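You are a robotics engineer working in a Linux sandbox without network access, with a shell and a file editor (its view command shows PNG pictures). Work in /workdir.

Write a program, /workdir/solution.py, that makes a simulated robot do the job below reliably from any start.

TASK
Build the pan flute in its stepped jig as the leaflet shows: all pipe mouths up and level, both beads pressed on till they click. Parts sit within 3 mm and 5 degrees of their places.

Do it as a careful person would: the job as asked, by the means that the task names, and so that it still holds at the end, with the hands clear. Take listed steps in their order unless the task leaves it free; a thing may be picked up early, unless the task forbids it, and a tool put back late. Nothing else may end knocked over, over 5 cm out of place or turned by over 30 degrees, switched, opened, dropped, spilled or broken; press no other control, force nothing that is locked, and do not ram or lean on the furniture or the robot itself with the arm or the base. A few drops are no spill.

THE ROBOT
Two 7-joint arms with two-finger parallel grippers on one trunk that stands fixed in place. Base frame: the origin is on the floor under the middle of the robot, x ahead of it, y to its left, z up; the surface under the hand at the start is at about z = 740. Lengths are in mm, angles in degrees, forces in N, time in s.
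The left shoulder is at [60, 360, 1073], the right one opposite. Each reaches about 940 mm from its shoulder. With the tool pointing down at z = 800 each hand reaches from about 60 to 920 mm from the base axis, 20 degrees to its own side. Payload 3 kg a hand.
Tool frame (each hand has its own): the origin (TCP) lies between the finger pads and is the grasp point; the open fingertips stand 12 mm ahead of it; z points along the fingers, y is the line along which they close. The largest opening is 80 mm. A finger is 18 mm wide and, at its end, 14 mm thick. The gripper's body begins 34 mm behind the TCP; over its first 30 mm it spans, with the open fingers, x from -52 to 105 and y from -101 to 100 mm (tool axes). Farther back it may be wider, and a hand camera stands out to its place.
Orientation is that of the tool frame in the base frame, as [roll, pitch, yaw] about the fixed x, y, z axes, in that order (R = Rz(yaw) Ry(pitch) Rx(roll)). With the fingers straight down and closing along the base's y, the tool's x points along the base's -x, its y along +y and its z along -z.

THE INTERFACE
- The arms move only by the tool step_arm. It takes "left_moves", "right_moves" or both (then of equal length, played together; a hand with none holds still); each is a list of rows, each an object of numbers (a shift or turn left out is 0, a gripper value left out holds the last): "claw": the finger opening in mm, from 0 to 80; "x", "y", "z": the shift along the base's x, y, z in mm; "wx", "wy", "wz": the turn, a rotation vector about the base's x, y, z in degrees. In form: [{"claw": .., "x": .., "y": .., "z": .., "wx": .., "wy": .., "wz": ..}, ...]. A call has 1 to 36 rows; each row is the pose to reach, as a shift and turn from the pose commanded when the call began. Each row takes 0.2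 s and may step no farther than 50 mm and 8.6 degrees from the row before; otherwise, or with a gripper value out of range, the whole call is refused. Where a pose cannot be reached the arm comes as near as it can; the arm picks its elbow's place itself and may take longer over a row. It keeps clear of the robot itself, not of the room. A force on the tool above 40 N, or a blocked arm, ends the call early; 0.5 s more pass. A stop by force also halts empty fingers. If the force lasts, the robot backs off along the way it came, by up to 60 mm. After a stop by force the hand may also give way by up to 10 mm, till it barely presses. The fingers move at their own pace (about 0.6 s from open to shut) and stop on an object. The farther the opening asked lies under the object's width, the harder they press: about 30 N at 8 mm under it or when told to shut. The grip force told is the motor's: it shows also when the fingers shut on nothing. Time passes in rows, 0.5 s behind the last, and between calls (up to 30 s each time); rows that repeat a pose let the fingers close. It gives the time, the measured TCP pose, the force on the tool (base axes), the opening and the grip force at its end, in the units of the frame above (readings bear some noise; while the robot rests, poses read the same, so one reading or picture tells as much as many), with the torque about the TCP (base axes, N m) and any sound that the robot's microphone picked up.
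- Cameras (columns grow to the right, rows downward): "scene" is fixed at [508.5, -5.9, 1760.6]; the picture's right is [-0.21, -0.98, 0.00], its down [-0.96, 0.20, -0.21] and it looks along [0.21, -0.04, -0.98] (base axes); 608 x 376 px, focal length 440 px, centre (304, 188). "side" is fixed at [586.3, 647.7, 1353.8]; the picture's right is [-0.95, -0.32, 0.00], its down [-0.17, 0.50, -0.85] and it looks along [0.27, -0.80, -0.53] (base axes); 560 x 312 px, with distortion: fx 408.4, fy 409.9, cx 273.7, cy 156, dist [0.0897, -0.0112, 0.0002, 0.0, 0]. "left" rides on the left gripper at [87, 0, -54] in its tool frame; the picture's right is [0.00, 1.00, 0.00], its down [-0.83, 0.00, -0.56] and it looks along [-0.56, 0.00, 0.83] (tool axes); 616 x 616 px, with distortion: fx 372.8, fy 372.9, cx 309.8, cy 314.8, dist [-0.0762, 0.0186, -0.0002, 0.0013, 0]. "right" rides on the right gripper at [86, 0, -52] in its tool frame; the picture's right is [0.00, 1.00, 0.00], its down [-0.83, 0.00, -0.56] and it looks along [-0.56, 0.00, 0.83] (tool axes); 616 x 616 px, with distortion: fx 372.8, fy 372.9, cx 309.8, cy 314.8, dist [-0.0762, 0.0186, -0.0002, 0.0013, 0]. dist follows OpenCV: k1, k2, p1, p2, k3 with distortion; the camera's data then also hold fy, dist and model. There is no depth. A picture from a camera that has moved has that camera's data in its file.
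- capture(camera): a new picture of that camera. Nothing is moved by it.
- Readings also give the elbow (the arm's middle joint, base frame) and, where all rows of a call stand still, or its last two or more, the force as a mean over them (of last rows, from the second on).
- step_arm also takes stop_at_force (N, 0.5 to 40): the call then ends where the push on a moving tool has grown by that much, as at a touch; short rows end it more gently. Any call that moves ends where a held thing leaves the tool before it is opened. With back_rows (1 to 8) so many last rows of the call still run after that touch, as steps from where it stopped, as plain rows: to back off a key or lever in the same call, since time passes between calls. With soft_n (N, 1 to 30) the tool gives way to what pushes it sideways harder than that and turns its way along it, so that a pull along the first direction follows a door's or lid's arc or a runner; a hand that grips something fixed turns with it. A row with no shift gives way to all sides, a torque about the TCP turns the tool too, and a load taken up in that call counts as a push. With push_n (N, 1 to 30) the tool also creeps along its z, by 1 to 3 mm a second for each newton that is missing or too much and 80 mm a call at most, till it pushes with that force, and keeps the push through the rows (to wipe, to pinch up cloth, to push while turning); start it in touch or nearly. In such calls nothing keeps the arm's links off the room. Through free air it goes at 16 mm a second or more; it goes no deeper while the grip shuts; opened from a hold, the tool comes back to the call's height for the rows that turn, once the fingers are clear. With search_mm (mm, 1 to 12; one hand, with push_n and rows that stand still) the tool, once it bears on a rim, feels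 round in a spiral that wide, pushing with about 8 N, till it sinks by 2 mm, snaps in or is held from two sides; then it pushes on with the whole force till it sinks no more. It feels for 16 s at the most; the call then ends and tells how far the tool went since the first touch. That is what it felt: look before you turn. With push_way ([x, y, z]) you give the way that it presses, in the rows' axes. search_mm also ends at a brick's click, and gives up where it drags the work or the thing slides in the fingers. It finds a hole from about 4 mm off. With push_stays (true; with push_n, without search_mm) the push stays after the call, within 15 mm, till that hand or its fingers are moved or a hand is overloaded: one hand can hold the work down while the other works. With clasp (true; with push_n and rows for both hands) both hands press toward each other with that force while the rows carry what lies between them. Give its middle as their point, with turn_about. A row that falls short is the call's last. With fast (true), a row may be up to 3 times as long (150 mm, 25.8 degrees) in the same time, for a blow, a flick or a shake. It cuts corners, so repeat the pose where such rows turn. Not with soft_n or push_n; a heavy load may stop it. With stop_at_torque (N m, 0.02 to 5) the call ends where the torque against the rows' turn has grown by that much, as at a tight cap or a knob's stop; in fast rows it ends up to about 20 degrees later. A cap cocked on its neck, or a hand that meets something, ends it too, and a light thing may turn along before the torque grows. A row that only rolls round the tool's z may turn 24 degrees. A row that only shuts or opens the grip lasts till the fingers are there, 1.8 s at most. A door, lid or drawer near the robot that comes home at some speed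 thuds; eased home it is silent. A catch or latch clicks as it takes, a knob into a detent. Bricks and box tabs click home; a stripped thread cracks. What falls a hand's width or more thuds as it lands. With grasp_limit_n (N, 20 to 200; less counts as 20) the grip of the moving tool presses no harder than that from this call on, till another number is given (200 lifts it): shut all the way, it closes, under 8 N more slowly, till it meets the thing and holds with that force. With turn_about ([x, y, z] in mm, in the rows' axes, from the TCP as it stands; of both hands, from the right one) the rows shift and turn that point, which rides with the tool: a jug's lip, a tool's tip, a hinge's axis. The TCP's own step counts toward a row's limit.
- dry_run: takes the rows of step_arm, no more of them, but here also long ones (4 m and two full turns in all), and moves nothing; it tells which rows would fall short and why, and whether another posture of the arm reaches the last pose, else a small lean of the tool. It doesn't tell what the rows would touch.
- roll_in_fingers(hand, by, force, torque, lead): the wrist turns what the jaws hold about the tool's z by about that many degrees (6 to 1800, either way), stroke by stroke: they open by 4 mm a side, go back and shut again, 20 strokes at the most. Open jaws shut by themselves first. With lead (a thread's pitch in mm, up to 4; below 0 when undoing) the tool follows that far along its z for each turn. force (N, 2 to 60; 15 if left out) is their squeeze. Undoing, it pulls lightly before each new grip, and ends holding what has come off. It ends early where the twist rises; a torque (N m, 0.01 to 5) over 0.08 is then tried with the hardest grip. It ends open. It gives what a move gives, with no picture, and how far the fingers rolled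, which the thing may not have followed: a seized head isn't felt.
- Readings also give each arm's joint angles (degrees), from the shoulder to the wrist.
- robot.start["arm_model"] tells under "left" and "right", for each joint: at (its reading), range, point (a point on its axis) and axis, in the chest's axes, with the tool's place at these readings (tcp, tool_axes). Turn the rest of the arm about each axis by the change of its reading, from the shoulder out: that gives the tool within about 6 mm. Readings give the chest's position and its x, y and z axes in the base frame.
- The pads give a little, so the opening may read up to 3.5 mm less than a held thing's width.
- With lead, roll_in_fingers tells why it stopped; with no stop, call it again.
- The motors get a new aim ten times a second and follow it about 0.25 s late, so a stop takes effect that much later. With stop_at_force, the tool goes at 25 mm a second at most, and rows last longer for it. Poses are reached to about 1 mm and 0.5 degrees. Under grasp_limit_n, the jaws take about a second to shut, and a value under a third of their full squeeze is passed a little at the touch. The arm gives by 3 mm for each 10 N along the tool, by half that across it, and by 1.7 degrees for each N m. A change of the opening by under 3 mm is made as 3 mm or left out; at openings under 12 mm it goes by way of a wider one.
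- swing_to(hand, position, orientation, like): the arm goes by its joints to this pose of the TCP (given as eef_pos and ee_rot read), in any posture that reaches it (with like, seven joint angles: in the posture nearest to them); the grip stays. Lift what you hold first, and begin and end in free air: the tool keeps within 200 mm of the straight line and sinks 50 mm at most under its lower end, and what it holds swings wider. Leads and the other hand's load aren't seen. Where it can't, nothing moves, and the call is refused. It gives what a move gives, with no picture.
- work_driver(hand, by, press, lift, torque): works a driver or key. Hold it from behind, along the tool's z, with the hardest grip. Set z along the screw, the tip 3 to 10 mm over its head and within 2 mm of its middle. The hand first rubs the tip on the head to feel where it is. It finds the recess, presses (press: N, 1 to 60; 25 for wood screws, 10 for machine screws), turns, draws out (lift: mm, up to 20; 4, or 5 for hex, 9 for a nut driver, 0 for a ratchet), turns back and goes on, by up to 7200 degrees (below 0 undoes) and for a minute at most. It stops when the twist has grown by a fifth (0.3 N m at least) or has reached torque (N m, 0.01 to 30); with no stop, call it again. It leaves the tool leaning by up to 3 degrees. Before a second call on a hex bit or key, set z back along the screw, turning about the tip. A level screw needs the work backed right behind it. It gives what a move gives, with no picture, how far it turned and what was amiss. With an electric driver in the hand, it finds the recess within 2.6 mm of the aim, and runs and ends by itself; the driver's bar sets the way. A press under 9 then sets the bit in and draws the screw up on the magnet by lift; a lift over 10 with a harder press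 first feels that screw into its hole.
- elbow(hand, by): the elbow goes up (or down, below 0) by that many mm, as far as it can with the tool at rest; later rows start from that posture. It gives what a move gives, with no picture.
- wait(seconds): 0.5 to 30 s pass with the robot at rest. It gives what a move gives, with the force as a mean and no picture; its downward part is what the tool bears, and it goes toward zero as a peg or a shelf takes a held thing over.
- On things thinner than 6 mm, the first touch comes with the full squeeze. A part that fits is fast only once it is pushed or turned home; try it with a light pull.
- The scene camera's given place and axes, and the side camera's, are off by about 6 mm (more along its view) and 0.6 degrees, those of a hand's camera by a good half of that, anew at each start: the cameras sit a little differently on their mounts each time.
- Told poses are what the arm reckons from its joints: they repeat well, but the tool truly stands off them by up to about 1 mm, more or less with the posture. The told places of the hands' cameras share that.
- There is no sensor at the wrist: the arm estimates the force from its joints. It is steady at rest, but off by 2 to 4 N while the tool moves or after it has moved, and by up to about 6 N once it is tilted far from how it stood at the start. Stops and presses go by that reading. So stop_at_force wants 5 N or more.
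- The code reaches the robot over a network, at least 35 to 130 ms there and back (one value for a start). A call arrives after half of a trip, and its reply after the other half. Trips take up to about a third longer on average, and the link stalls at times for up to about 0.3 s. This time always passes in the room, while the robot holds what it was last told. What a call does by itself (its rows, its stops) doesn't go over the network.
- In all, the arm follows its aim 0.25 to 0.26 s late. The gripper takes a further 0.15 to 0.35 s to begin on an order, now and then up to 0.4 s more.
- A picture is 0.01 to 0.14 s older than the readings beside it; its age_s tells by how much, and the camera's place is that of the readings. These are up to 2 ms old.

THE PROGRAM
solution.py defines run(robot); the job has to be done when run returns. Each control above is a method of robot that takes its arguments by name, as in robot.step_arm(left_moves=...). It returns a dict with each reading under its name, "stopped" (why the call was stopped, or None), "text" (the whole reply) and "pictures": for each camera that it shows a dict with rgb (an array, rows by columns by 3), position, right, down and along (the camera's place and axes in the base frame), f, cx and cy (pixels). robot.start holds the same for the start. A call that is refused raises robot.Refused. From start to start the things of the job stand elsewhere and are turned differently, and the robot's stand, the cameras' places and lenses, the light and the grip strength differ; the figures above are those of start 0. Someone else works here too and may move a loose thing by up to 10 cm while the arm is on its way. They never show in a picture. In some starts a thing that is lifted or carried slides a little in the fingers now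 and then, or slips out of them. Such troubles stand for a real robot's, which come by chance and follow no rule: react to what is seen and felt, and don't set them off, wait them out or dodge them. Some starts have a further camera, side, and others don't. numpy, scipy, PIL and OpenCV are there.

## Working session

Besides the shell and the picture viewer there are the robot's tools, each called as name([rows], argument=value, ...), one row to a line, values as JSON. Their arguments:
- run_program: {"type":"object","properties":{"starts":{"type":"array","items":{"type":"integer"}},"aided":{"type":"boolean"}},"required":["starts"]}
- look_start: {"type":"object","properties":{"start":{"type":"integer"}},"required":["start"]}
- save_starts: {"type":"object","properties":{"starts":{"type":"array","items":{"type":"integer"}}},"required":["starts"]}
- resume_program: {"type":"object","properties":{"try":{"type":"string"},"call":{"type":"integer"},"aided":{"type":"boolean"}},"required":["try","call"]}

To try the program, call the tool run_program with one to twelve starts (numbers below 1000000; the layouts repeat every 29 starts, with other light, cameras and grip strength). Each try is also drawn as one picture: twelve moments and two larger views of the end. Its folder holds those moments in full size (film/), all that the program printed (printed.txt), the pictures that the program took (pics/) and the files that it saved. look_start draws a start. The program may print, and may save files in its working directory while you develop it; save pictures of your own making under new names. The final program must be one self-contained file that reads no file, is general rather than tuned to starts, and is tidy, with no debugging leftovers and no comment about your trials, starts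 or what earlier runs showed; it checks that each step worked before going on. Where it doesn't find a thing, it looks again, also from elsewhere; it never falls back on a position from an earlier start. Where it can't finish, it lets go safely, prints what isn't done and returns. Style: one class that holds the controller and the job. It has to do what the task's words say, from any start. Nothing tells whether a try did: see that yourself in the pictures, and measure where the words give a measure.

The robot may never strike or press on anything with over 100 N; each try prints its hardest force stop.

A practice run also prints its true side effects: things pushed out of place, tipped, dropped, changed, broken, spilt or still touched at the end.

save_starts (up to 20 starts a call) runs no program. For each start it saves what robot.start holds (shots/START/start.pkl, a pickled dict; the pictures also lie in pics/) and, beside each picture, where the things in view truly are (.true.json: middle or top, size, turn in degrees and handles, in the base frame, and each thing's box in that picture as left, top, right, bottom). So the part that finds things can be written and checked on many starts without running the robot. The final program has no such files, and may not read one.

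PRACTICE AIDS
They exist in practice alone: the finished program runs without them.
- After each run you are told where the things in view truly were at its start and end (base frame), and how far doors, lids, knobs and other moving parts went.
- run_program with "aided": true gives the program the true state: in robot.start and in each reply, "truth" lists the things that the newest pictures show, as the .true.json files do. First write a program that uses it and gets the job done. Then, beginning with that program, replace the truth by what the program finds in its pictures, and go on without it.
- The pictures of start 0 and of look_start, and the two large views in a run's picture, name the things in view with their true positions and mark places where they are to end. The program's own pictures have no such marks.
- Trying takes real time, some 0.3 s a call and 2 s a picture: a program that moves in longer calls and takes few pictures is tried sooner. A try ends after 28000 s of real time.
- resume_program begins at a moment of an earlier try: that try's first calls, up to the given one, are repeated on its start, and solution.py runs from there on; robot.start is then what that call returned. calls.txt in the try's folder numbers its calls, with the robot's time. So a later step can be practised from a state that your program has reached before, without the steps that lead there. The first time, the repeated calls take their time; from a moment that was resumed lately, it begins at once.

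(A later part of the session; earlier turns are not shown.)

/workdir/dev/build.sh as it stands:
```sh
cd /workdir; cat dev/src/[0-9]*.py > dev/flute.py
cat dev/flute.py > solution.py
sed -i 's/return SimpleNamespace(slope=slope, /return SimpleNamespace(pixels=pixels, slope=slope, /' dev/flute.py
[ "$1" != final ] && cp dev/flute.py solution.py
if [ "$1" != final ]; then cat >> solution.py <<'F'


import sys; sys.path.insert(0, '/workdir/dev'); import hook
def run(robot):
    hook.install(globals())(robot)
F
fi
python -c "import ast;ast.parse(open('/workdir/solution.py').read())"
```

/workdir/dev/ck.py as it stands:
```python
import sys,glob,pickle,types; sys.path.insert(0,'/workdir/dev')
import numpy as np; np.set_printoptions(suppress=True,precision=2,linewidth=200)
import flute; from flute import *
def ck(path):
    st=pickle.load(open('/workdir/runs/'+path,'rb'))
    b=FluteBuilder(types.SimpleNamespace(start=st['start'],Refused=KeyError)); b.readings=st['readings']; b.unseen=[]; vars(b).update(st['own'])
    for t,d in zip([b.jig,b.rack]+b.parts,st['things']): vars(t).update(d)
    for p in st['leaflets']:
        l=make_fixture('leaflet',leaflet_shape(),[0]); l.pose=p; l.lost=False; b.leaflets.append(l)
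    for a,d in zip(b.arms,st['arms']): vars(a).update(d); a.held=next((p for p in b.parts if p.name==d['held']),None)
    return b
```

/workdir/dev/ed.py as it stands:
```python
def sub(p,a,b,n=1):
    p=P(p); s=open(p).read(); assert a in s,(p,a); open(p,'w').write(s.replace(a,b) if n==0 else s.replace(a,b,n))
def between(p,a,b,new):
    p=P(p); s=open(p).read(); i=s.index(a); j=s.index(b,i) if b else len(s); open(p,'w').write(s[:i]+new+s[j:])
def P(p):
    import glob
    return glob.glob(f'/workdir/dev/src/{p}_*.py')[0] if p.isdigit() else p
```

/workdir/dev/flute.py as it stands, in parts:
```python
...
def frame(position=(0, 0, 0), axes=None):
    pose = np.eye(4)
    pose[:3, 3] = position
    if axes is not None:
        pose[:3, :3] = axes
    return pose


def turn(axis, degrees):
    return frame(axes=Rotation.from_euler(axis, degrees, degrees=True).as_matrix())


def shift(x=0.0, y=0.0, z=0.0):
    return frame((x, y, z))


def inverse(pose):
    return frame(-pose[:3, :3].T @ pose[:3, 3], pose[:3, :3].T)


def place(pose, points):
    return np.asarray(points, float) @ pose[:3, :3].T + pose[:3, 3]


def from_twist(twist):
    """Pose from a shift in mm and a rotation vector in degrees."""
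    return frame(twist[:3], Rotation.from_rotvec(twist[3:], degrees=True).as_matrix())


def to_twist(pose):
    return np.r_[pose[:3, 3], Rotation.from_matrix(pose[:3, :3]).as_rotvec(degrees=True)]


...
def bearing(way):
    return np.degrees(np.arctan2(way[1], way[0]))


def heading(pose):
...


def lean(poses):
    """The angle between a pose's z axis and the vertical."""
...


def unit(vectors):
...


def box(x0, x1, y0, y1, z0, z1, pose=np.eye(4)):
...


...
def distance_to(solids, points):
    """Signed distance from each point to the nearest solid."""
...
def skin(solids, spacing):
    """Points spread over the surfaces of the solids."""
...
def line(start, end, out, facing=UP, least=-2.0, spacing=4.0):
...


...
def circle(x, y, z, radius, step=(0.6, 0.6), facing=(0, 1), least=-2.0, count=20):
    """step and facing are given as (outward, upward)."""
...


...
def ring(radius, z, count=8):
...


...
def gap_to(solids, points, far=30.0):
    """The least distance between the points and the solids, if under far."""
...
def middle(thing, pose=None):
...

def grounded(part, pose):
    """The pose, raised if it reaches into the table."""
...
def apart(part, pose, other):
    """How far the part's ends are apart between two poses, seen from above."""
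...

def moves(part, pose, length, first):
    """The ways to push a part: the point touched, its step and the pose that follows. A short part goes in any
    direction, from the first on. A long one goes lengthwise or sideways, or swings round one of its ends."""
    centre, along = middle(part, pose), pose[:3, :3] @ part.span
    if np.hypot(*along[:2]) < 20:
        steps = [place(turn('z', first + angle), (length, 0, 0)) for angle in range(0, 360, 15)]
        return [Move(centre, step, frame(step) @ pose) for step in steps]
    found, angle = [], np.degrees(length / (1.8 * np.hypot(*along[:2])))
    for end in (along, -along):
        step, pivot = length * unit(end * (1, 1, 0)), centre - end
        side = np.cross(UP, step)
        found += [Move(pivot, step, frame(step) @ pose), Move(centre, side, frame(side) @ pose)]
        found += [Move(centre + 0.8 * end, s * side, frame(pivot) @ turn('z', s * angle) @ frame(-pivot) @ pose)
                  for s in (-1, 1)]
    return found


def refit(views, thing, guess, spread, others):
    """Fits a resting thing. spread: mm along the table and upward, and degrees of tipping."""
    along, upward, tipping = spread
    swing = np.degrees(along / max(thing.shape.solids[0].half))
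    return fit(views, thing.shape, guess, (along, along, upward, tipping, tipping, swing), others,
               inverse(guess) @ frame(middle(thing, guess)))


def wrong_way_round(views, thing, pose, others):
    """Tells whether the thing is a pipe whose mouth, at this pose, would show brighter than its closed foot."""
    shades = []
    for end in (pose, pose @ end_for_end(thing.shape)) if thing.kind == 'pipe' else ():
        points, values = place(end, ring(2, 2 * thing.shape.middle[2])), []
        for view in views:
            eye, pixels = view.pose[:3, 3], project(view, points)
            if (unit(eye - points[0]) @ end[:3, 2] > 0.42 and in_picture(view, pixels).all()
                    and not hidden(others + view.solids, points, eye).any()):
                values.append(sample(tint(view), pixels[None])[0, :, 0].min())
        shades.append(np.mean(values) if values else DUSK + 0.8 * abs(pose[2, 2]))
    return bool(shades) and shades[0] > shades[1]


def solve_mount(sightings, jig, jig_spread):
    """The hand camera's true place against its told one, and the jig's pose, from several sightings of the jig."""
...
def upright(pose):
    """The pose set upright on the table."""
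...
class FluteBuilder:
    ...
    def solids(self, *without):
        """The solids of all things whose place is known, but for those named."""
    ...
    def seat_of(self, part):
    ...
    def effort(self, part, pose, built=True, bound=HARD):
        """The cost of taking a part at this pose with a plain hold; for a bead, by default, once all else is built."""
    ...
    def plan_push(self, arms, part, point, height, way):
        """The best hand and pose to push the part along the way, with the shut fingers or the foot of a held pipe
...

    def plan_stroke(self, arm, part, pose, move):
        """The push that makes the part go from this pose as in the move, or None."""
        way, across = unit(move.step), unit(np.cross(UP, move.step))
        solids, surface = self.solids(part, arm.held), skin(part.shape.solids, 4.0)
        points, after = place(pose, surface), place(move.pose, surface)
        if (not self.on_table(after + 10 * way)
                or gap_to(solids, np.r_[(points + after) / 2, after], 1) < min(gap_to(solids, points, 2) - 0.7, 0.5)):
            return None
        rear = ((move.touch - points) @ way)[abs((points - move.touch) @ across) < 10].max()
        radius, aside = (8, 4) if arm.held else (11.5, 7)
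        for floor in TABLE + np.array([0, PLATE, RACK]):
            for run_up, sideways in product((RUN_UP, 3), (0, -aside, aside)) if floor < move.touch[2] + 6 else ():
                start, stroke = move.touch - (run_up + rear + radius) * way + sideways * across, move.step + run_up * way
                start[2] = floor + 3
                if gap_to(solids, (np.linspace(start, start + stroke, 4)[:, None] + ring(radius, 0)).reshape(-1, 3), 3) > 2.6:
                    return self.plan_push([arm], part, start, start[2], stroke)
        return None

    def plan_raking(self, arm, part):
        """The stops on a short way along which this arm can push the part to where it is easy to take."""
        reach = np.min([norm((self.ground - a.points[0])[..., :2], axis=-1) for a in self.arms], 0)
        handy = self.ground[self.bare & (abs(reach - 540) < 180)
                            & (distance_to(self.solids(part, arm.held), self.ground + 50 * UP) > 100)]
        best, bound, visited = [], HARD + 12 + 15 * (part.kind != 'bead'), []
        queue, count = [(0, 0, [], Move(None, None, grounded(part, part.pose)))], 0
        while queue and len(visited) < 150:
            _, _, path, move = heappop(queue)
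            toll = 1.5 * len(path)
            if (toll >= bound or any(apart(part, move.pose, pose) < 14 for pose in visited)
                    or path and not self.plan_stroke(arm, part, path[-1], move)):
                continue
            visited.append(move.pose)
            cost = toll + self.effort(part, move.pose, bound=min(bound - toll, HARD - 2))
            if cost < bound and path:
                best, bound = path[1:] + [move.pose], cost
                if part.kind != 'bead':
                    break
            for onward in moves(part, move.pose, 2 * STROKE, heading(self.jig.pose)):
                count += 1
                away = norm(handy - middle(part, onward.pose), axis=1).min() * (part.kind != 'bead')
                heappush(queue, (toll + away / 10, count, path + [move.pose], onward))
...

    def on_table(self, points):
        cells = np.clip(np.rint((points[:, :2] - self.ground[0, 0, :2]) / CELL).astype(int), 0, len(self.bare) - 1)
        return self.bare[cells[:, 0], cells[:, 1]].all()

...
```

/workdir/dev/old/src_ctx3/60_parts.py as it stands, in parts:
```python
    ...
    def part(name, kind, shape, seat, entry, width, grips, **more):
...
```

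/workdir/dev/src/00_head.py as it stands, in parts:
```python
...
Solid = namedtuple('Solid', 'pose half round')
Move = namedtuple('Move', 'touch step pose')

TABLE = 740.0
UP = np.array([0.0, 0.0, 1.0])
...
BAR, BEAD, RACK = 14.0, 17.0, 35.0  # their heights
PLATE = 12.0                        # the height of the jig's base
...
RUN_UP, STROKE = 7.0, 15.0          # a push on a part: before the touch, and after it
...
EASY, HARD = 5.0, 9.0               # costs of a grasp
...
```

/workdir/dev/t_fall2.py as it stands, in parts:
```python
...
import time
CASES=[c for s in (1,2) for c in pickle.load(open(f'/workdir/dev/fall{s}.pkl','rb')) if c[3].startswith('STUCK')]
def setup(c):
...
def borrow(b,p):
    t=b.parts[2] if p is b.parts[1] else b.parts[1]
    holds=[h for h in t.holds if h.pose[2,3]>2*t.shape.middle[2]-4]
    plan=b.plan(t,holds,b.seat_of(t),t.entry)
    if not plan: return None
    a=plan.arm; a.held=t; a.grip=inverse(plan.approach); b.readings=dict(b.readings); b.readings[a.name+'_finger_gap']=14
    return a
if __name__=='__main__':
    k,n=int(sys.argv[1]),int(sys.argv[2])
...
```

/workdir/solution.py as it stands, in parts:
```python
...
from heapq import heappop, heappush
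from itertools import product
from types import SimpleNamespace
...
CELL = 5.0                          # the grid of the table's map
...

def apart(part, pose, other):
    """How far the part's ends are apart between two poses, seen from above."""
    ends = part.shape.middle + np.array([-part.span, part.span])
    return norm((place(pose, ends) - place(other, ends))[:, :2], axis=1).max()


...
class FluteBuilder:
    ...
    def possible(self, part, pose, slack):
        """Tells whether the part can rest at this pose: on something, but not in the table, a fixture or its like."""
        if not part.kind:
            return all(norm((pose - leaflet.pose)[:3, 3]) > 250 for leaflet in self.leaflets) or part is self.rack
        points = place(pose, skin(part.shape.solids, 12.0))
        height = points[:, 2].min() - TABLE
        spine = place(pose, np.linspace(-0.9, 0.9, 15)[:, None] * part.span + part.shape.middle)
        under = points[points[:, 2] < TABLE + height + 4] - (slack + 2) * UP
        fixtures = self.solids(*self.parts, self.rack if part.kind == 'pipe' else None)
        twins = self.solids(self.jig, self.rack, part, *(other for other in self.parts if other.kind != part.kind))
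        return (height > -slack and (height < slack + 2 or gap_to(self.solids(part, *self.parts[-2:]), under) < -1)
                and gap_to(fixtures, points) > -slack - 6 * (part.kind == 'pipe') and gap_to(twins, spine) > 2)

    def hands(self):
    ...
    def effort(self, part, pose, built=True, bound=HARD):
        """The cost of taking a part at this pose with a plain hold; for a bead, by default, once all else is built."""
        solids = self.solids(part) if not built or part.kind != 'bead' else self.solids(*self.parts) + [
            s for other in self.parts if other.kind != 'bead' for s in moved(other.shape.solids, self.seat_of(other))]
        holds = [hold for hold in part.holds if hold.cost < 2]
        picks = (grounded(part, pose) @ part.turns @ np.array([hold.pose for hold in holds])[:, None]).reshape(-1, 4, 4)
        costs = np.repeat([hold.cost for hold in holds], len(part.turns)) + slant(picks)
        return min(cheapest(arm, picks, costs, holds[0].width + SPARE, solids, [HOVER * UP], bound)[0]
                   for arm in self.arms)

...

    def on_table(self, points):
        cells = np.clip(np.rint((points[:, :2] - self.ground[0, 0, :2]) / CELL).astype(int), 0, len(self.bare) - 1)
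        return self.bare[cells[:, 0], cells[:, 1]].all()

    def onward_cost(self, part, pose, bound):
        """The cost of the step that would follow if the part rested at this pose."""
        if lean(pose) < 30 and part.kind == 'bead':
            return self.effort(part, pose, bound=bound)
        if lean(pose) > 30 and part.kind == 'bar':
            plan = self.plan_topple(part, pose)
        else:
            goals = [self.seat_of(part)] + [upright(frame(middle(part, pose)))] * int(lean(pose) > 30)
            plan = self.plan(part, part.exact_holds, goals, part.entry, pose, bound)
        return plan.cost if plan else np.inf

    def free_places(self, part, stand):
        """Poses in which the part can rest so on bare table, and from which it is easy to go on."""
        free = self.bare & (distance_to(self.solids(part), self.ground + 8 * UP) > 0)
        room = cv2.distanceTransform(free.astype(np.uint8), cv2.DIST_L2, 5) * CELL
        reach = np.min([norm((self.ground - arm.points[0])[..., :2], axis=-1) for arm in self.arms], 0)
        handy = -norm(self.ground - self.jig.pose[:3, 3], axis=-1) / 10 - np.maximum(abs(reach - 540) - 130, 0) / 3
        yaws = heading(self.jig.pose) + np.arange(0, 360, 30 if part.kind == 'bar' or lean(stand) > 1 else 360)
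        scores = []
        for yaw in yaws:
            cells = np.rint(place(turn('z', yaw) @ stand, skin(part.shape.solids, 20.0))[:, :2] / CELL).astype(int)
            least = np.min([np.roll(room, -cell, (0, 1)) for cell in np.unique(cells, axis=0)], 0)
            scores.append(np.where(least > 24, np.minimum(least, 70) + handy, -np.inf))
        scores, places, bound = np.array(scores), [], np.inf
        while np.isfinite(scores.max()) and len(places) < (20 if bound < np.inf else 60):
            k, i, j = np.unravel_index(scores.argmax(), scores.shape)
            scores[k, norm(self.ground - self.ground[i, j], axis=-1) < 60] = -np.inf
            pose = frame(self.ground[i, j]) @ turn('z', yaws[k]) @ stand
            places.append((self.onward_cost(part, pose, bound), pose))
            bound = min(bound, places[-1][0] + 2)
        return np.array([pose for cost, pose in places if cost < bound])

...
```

View /workdir/v/m.png

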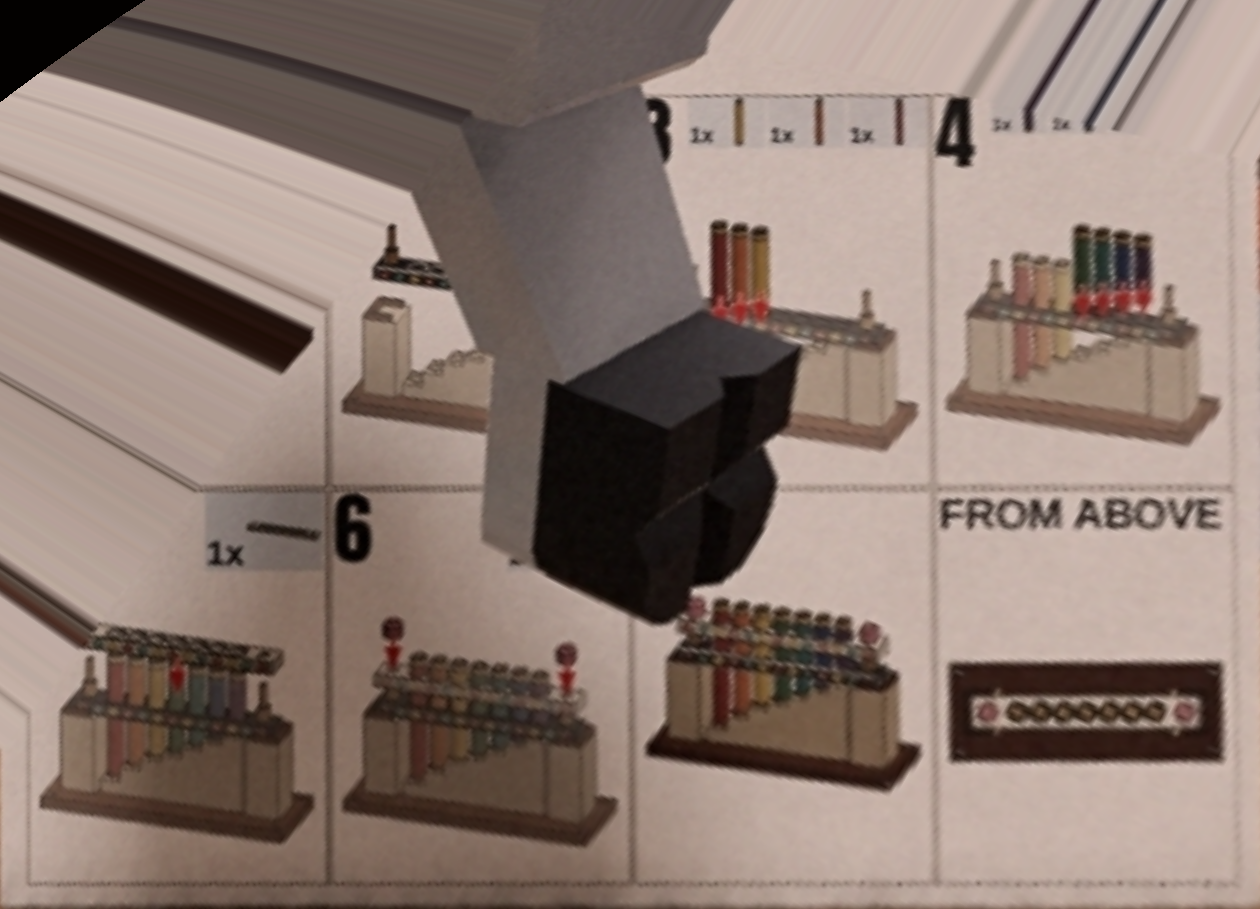

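```bash
cd /workdir && cat > dev/t_fall3.py <<'E'
from t_fall2 import *
def tile(b,p,a,title,extra=()):
    I=np.full((300,300,3),255,np.uint8); m0=middle(p); px=lambda q:np.rint((np.asarray(q)[...,:2]-m0[:2])*(1.1,-1.1)+150).astype(np.int32)
    for q in px(b.ground[~b.bare]): cv2.circle(I,tuple(map(int,q)),1,(220,180,255),-1)
    for s in sorted(b.solids(p,a.held)[1:],key=lambda s:s.pose[2,3]+s.half[2]):
        g=int(max(60,235-(s.pose[2,3]+s.half[2]-740)*1.1)); cv2.fillConvexPoly(I,cv2.convexHull(px(skin([s],3.0 if s.round else 500))),(g,g,g))
    for pose,w in [(x,1) for x in extra]+[(p.pose,15)]:
        e=place(pose,[p.shape.middle-p.span,p.shape.middle+p.span]); cv2.line(I,*[tuple(map(int,q)) for q in px(e)],(240,170,90),w)
    for q in e: cv2.putText(I,f'{q[2]-740:.0f}',tuple(map(int,px(q))),0,.4,(120,0,0))
    pp=b.plan_push
    for m in moves(p,p.pose,30,0):
        called=[]; b.plan_push=lambda *x:(called.append(1),pp(*x))[1]
        r=b.plan_stroke(a,p,p.pose,m); S=b.solids(p,a.held); sk=skin(p.shape.solids,4.0); P0,P1=place(p.pose,sk),place(m.pose,sk)
        w='OK' if r else 'arm' if called else 'table' if not b.on_table(P1+10*unit(m.step)) else 'hit' if gap_to(S,np.r_[(P0+P1)/2,P1],1)<min(gap_to(S,P0,2)-.7,.5) else 'room'
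        cv2.arrowedLine(I,tuple(map(int,px(m.touch-m.step))),tuple(map(int,px(m.touch-m.step*.3))),dict(OK=(0,190,0),arm=(0,0,255),table=(255,0,255),hit=(0,0,0),room=(0,160,255))[w],2,tipLength=.3)
    b.plan_push=pp; cv2.putText(I,title,(3,12),0,.42,(0,0,0)); I[-1]=I[:,-1]=0; return I
def sheet(T):
    T=T+[T[0]*0]*(-len(T)%5); cv2.imwrite('/workdir/v/m.png',np.vstack([np.hstack(T[k:k+5]) for k in range(0,len(T),5)]))
if __name__=='__main__':
    T=[]
    for i in map(int,sys.argv[1:]):
        b,p=setup(CASES[i]); a=borrow(b,p); T.append(tile(b,p,a,f'{i} {p.name} {a.name} tilt {180-lean(inverse(a.grip)):.0f} {middle(p)[:2].round()}'))
    sheet(T)
E
python dev/t_fall3.py 0 4 5 8 13 17 20 28 32 41 45 49 56 60 69 72 81 89 92 97
```

```text
(no output)
```

View /workdir/v/m.png

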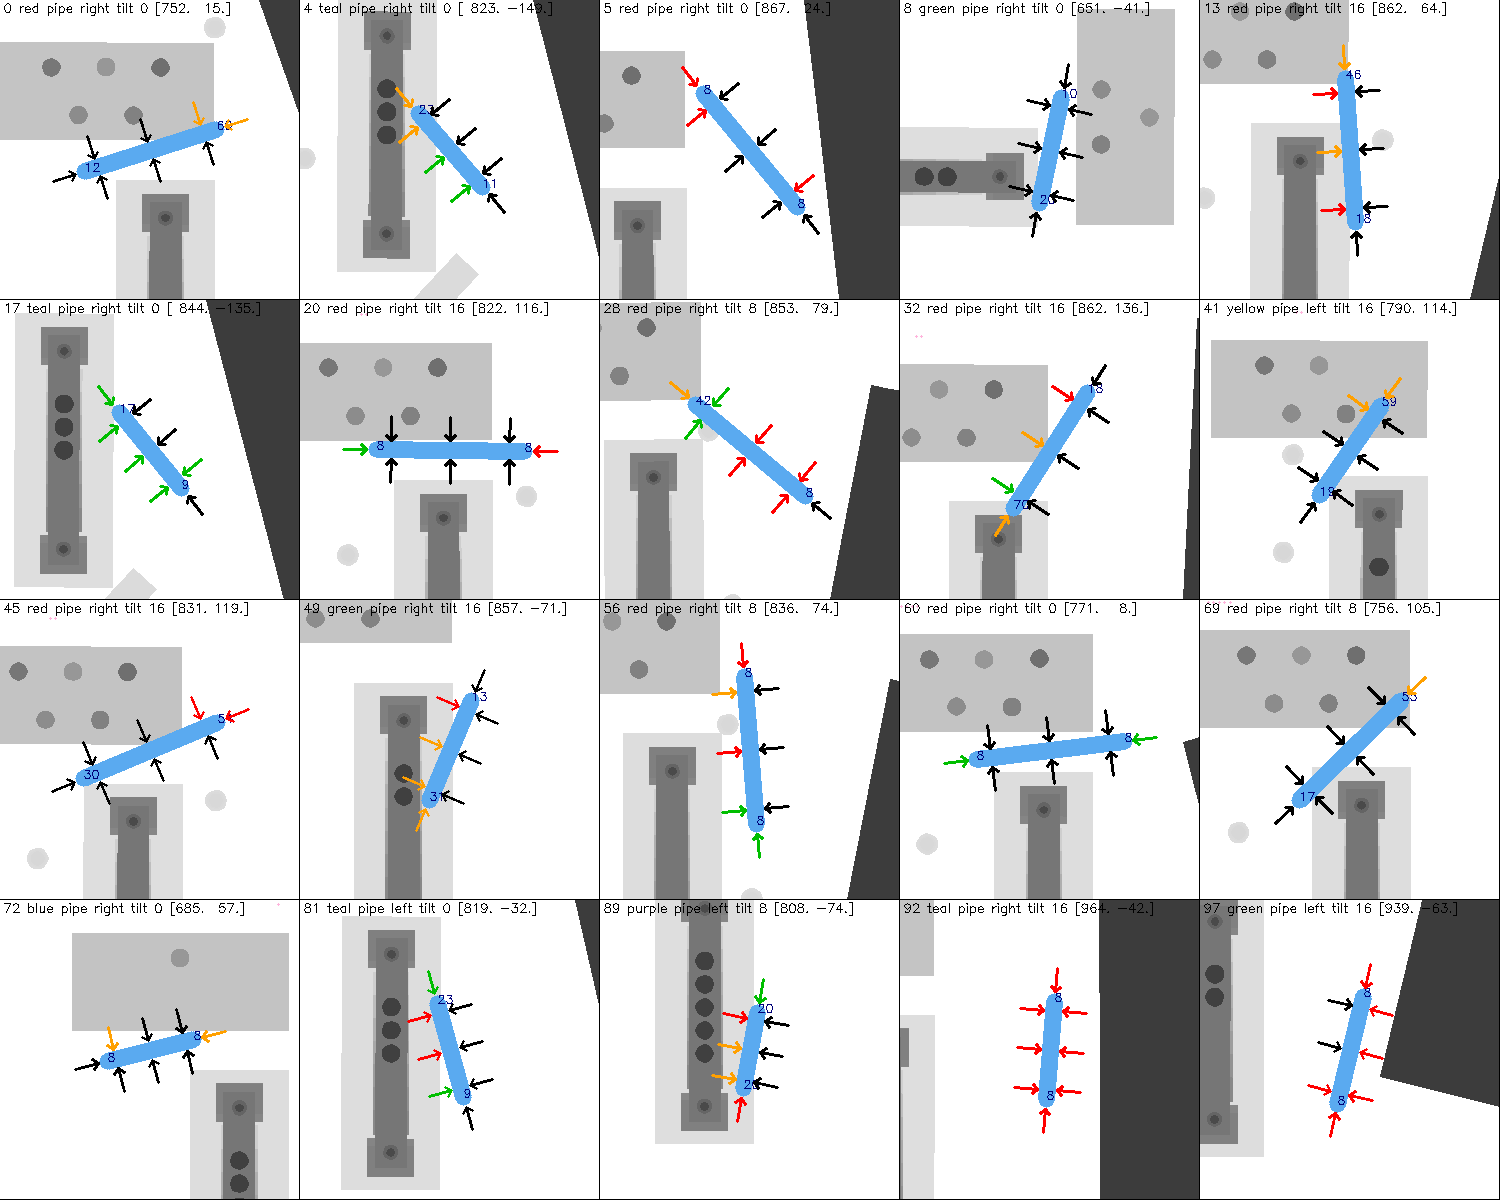

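```bash
cd /workdir && cat > dev/e3.py <<'E'
import sys; sys.path.insert(0,'/workdir/dev')
from ed import *
between('60','def moves(part','def refit(views','''def moves(part, pose, length, first):
    """The ways to push a part: the point touched, its step, and the motion of the part if nothing is in its way.
    A short part goes in any direction, from the first on. A long one goes lengthwise or sideways, or swings round
    one of its ends."""
    centre, along = middle(part, pose), pose[:3, :3] @ part.span
    if np.hypot(*along[:2]) < 20:
        steps = [place(turn('z', first + angle), (length, 0, 0)) for angle in range(0, 360, 15)]
        return [Move(centre, step, frame(step)) for step in steps]
    found, angle = [], np.degrees(length / (1.8 * np.hypot(*along[:2])))
    for end in (along, -along):
        step, pivot = length * unit(end * (1, 1, 0)), centre - end
        side = np.cross(UP, step)
        found += [Move(pivot, step, frame(step)), Move(centre, side, frame(side))]
        found += [Move(centre + 0.8 * end, s * side, frame(pivot) @ turn('z', s * angle) @ frame(-pivot))
                  for s in (-1, 1)]
    return found


def outcome(part, pose, move, solids):
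    """The pose after the move, with the part sinking onto the solids and sliding along them. None if it sticks."""
    surface, size, before = skin(part.shape.solids, 6.0), norm(part.shape.solids[0].half) / 1.7, pose
    solids = [s for s in solids if gap_to([s], place(pose, surface), 50) < 50]
    solids.append(box(0, 2000, -1000, 1000, 0, TABLE))
    twist = to_twist(frame(-move.touch) @ move.motion @ frame(move.touch)) / 8
    for k in range(24):
        if k % 3 == 0:
            pose = frame(move.touch - UP) @ from_twist(twist) @ frame(-move.touch) @ pose
        points, centre = place(pose, surface), middle(part, pose)
        depths = -distance_to(solids, points)
        points, depths = points[depths > 0], depths[depths > 0]
        normals = (distance_to(solids, points[:, None] + 0.1 * np.eye(3)) + depths[:, None]) / 0.1
        rows = np.c_[normals, np.cross(points - centre, normals) / size] * depths[:, None]
        way = np.linalg.solve(rows.T @ rows + 0.05 * depths.max(initial=0.1) ** 2 * np.eye(6), rows.T @ depths ** 2)
        pose = frame(centre) @ from_twist(np.r_[way[:3], np.degrees(way[3:] / size)]) @ frame(-centre) @ pose
    went = place(pose @ inverse(before), move.touch) - move.touch
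    free = went @ move.step > 0.65 * move.step @ move.step and depths.max(initial=0) < 1.5
    return pose if free and middle(part, pose)[2] < middle(part, before)[2] + 4 else None


''')
sub('00',"'touch step pose'","'touch step motion'")
between('70','    def plan_stroke(','    def on_table(','''    def plan_stroke(self, arm, part, pose, move):
        """The push that makes the move with the part at this pose, and the pose that follows. None if there is none."""
        way, across, solids = unit(move.step), unit(np.cross(UP, move.step)), self.solids(part, arm.held)
        behind = move.touch - place(pose, skin(part.shape.solids, 4.0))
        rear = (behind @ way)[abs(behind @ across) < 10].max()
        radius, aside = (8, 4) if arm.held else (11.5, 7)
        floors = [floor for floor in TABLE + np.array([0, PLATE, RACK]) if floor < move.touch[2] + 6]
        for floor, run_up, sideways in product(floors, (RUN_UP, 3), (0, -aside, aside)):
            start, path = move.touch - (run_up + rear + radius) * way + sideways * across, move.step + run_up * way
            start[2] = floor + 3
            track = np.linspace(start, start + path, 4)[:, None] + ring(radius, 0, 16)
            if gap_to(solids, track.reshape(-1, 3), 3) > 2.6:
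                after = outcome(part, pose, move, solids)
                if after is None or not self.on_table(place(after, skin(part.shape.solids, 12.0)) + 10 * way):
                    return None
                plan = self.plan_push([arm], part, start, start[2], path)
                return plan and (plan, after)
        return None

    def plan_raking(self, arm, part):
        """The poses on a short way along which this arm can push the part to where it is easy to take."""
        reach = np.min([norm((self.ground - a.points[0])[..., :2], axis=-1) for a in self.arms], 0)
        handy = self.ground[self.bare & (abs(reach - 540) < 180)
                            & (distance_to(self.solids(part, arm.held), self.ground + 50 * UP) > 100)]
        best, bound, visited = [], HARD + 12 + 30 * (part.kind != 'bead'), []
        queue, count = [(0, 0, [grounded(part, part.pose)], None)], 0
        length = 2 * STROKE if part.kind == 'bead' else 22
        while queue and len(visited) < 150:
            _, _, path, move = heappop(queue)
            toll = 1.5 * len(path)
            if move:
                fresh = toll < bound and all(apart(part, move.motion @ path[-1], pose) > length / 2 - 1 for pose in visited)
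                stroke = fresh and self.plan_stroke(arm, part, path[-1], move)
                if not stroke:
                    continue
                path = path + [stroke[1]]
                cost = toll + self.effort(part, path[-1], bound=min(bound - toll, HARD - 2))
                if cost < bound:
                    best, bound = path[1:], cost
                    if part.kind != 'bead':
                        break
            visited.append(path[-1])
            for onward in moves(part, path[-1], length, heading(self.jig.pose)):
                count += 1
                away = norm(handy - middle(part, onward.motion @ path[-1]), axis=1).min() * (part.kind != 'bead')
                heappush(queue, (len(path) + away / 8, count, path, onward))
        self.pops = len(visited)
        return best

''')
E
python dev/e3.py && sh dev/build.sh && python - <<'E'
import sys; sys.path.insert(0,'/workdir/dev')
from ed import *
sub('/workdir/dev/t_fall2.py','''    plan=b.plan(t,holds,b.seat_of(t),t.entry)
''','''    out=bearing(middle(p)-min((a.points[0] for a in b.arms),key=lambda q:norm(q-middle(p))))
    for beyond,l in ((2*p.span[2]*.5+25,0),(30,15),(0,30)):
        plan=b.plan(t,holds,upright(frame(middle(p)))@turn('z',out)@shift(beyond,0,10)@turn('y',-l),t.entry)
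        if plan: break
''')
sub('/workdir/dev/t_fall3.py',"place(m.pose,sk)","place(m.motion@p.pose,sk)")
sub('/workdir/dev/t_fall3.py',"gap_to(S,np.r_[(P0+P1)/2,P1],1)<min(gap_to(S,P0,2)-.7,.5)","outcome(p,p.pose,m,S) is None")
sub('/workdir/dev/t_fall3.py',"p.pose,30,0","p.pose,22,0")
E
export OMP_NUM_THREADS=1 OPENBLAS_NUM_THREADS=1; (timeout 540 python dev/t_fall2.py 0 4 > v/f1.txt 2>&1 &) ; timeout 540 python dev/t_fall2.py 1 4 > v/f2.txt 2>&1; sleep 30; cat v/f1.txt v/f2.txt | sort -n | awk '{printf "%s:%s/%s/%s  ", $1,$(NF-2),$(NF-1),$NF}'
```

```text
0:9/9/2  1:4/4/1  4:NO/150/20  5:8/84/16  8:5/5/0  9:1/1/1  12:2/2/0  13:NO/150/25  16:13/14/2  17:NO/150/18  20:14/15/3  21:NO/150/20  24:3/3/0  25:3/3/1  28:NO/150/23  29:9/9/1  32:4/7/5  33:7/7/1  36:5/5/1  37:2/2/0  40:NO/150/20  41:NO/3/1  44:5/5/1  45:7/10/3  48:1/1/0  49:NO/150/22  52:9/13/1  53:11/11/5  56:NO/150/22  57:5/5/1  60:12/39/4  61:3/3/4  64:4/4/1  65:4/4/1  68:7/7/1  69:12/20/2  72:14/85/7  73:3/19/2  76:2/2/1  77:4/4/1  80:13/20/2  81:NO/150/29  84:7/7/1  85:4/4/0  88:3/3/0  89:5/12/2  92:NOPICK/0/8  93:5/8/3  96:20/22/6  97:NO/27/9  100:15/96/11  101:3/3/0  104:11/14/2  105:NO/150/18  108:2/2/2  109:12/32/4  
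```

```bash
cd /workdir && python - <<'E'
import sys; sys.path.insert(0,'/workdir/dev')
from ed import *
sub('70',"self.pops = len(visited)","self.pops = len(visited); self.visited = visited")
sub('/workdir/dev/t_fall3.py',"T.append(tile(b,p,a,","b.plan_raking(a,p); T.append(tile(b,p,a,")
sub('/workdir/dev/t_fall3.py',"round()}'))","round()}',b.visited))")
sub('/workdir/dev/t_fall3.py',"(1.1,-1.1)","(.75,-.75)")
sub('/workdir/dev/t_fall3.py',"(p.pose,15)","(p.pose,10)")
E
sh dev/build.sh; python dev/t_fall3.py 4 13 17 21 28 40 49 56 81 97
```

```text
(no output)
```

View /workdir/v/m.png

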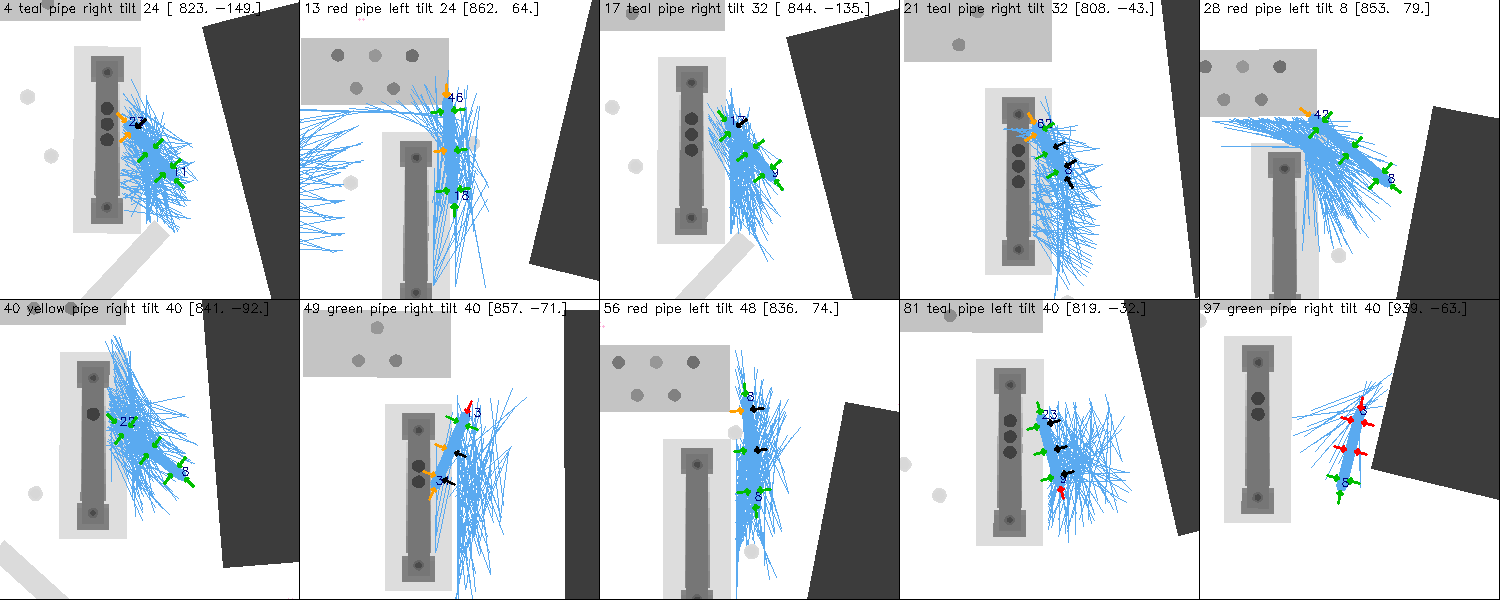

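```bash
cd /workdir && cat > dev/e4.py <<'E'
import sys; sys.path.insert(0,'/workdir/dev')
from ed import *
between('70','    def plan_raking(','    def onward_cost(','''    def plan_raking(self, arm, part):
        """The poses on a short way along which this arm can push the part to where it is easy to take.
        All ways are tried for a bead; for a long part, the first that is found toward open table will do."""
        long, remote = part.kind != 'bead', self.remoteness(self.solids(part, arm.held))
        best, bound, length = [], np.inf if long else HARD + 12, STROKE * (1.5 if long else 2)
        queue, ticket, visited = [(0, 0, [grounded(part, part.pose)], None)], count(1), []
        while queue and len(visited) < 200 and not (long and best):
            _, _, path, move = heappop(queue)
            toll = 1.5 * len(path)
            if move:
                fresh = all(apart(part, move.motion @ path[-1], pose) > 0.47 * length for pose in visited)
                stroke = toll < bound and fresh and self.plan_stroke(arm, part, path[-1], move)
                if not stroke:
                    continue
                path = path + [stroke[1]]
                cost = toll + self.effort(part, path[-1], bound=min(bound - toll, HARD - 2))
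                if cost < bound:
                    best, bound = path[1:], cost
            visited.append(path[-1])
            for onward in moves(part, path[-1], length, heading(self.jig.pose)):
                rest = remote[self.cells(spine(part, onward.motion @ path[-1]))].mean() / 3 * long
                heappush(queue, (len(path) + rest, next(ticket), path, onward))
        self.pops = len(visited); self.visited = visited
        return best

    def cells(self, points):
        """The indices of the points in the table's map."""
        cells = np.rint((points[:, :2] - self.ground[0, 0, :2]) / CELL).astype(int)
        return tuple(np.clip(cells, 0, len(self.bare) - 1).T)

    def reach(self):
        """A map of how far the table is out of easy reach."""
        nearest = np.min([norm((self.ground - arm.points[0])[..., :2], axis=-1) for arm in self.arms], 0)
        return np.maximum(abs(nearest - 540) - 130, 0)

    def remoteness(self, solids):
        """A map of how far it is, round the solids, to open table within easy reach."""
        roomy = self.bare & (self.reach() < 50) & (distance_to(solids, self.ground + 50 * UP) > 100)
        toll = CELL * np.where(self.bare & (distance_to(solids, self.ground + 8 * UP) > 6), 1, 8)
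        far = np.where(roomy, 0, 1e4)
        for _ in range(150):
            far = np.minimum(far, cv2.erode(far, cv2.getStructuringElement(cv2.MORPH_CROSS, (3, 3))) + toll)
        return far

''')
sub('70','not self.on_table(place(after, skin(part.shape.solids, 12.0)) + 10 * way):','not self.on_table(place(after, skin(part.shape.solids, 12.0)) + 10 * way):')
sub('70','    def reach(self):','''    def on_table(self, points):
        return self.bare[self.cells(points)].all()

    def reach(self):''')
sub('70','''        reach = np.min([norm((self.ground - arm.points[0])[..., :2], axis=-1) for arm in self.arms], 0)
        handy = -norm(self.ground - self.jig.pose[:3, 3], axis=-1) / 10 - np.maximum(abs(reach - 540) - 130, 0) / 3
''','''        handy = -norm(self.ground - self.jig.pose[:3, 3], axis=-1) / 10 - self.reach() / 3
''')
sub('70','''        spine = place(pose, np.linspace(-0.9, 0.9, 15)[:, None] * part.span + part.shape.middle)
''','')
sub('70','''and gap_to(fixtures, points) > -slack - 6 * (part.kind == 'pipe') and gap_to(twins, spine) > 2)''','''and gap_to(fixtures, points) > -slack - 6 * (part.kind == 'pipe')
                and gap_to(twins, spine(part, pose)) > 2)''')
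between('60','def apart(','def moves(','''def spine(part, pose):
    return place(pose, np.linspace(-0.9, 0.9, 15)[:, None] * part.span + part.shape.middle)


def apart(part, pose, other):
    """How far the part's ends are apart between two poses, seen from above."""
    return norm((spine(part, pose) - spine(part, other))[:, :2], axis=1).max()


''')
sub('00','import product','import count, product')
sub('70',"if hold.cost < 2]","if hold.cost < 2 + 1.1 * (part.kind == 'pipe')]")
E
python dev/e4.py && sh dev/build.sh; grep -n "count" solution.py | grep -v "\.count\|count=" | head -30
export OMP_NUM_THREADS=1 OPENBLAS_NUM_THREADS=1; (timeout 540 python dev/t_fall2.py 0 4 > v/f1.txt 2>&1 &) ; timeout 540 python dev/t_fall2.py 1 4 > v/f2.txt 2>&1; sleep 30; cat v/f1.txt v/f2.txt | sort -n | awk '{printf "%s:%s/%s/%s  ", $1,$(NF-2),$(NF-1),$NF}'
```

```text
6:from itertools import count, product
205:    count = max(2, int(norm(end - start) / spacing))
206:    points = start + ((np.arange(count) + 0.7) / (count + 0.4))[:, None] * (end - start)
207:    return np.c_[points, np.tile(np.r_[unit(end - start), 0.6 * np.array(out), facing, least], (count, 1))]
218:    angle = (np.arange(count) + 0.5) * 2 * np.pi / count
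219:    out = np.c_[np.cos(angle), np.sin(angle), np.zeros(count)]
221:                 unit(facing[0] * out + facing[1] * UP), np.full(count, least)]
226:    return np.r_[circle(x, 0, z - up * chamfer, radius, (0, up * (chamfer + 0.5)), (-1, up), 0.05, count),
227:                 circle(x, 0, z, radius + chamfer, (0, up * 0.5), (1, -up), 0.05, count)]
471:    and their count. spread: how far the guess may be off, in mm and degrees in the pivot's frame."""
539:    total, count = 0.0, 0
544:        total, count = total + seen * likeness(sample(tint(view), pixels), name), count + seen
545:    return np.where(count > 0, total / np.maximum(count, 1), UNSEEN).astype(np.float32)
553:def search(views, rests, centre, radius, cell, others, count):
571:        for _ in range(count):
575:    return sorted(places, key=lambda found: -found[0])[:count]
753:    count = int(effort[-1]) + 3
754:    pace = np.minimum(np.minimum(np.arange(1, count + 1), np.arange(count, 0, -1)), 3)
1121:        count = int(max(norm(twist[:3]) / speed, norm(twist[3:]) / 4)) + 1
1122:        return self.play(arm, [arm.aim @ from_twist(twist * (k + 1) / count) for k in range(count)], **options)
1419:        queue, ticket, visited = [(0, 0, [grounded(part, part.pose)], None)], count(1), []
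0:7/8/2  1:6/7/1  4:21/24/3  5:8/9/7  8:5/6/1  9:1/2/1  12:2/3/0  13:9/42/14  16:10/11/2  17:11/12/2  20:11/12/3  21:13/14/3  24:3/4/1  25:2/3/1  28:16/98/21  29:9/10/1  32:22/33/7  33:3/4/1  36:4/5/1  37:3/4/0  40:18/28/4  41:NO/2/1  44:5/6/2  45:5/7/3  48:1/2/0  49:25/28/5  52:11/12/1  53:10/15/6  56:10/12/5  57:3/4/1  60:12/15/3  61:3/4/4  64:3/4/1  65:3/4/1  68:7/8/1  69:12/13/2  72:6/7/1  73:3/4/1  76:2/3/2  77:2/3/1  80:13/16/2  81:NO/123/28  84:4/5/1  85:5/6/1  88:3/4/1  89:15/16/3  92:NOPICK/0/9  93:1/2/2  96:10/11/5  97:NO/22/10  100:15/18/6  101:2/3/1  104:11/12/2  105:17/18/4  108:7/8/2  109:14/15/3  
```

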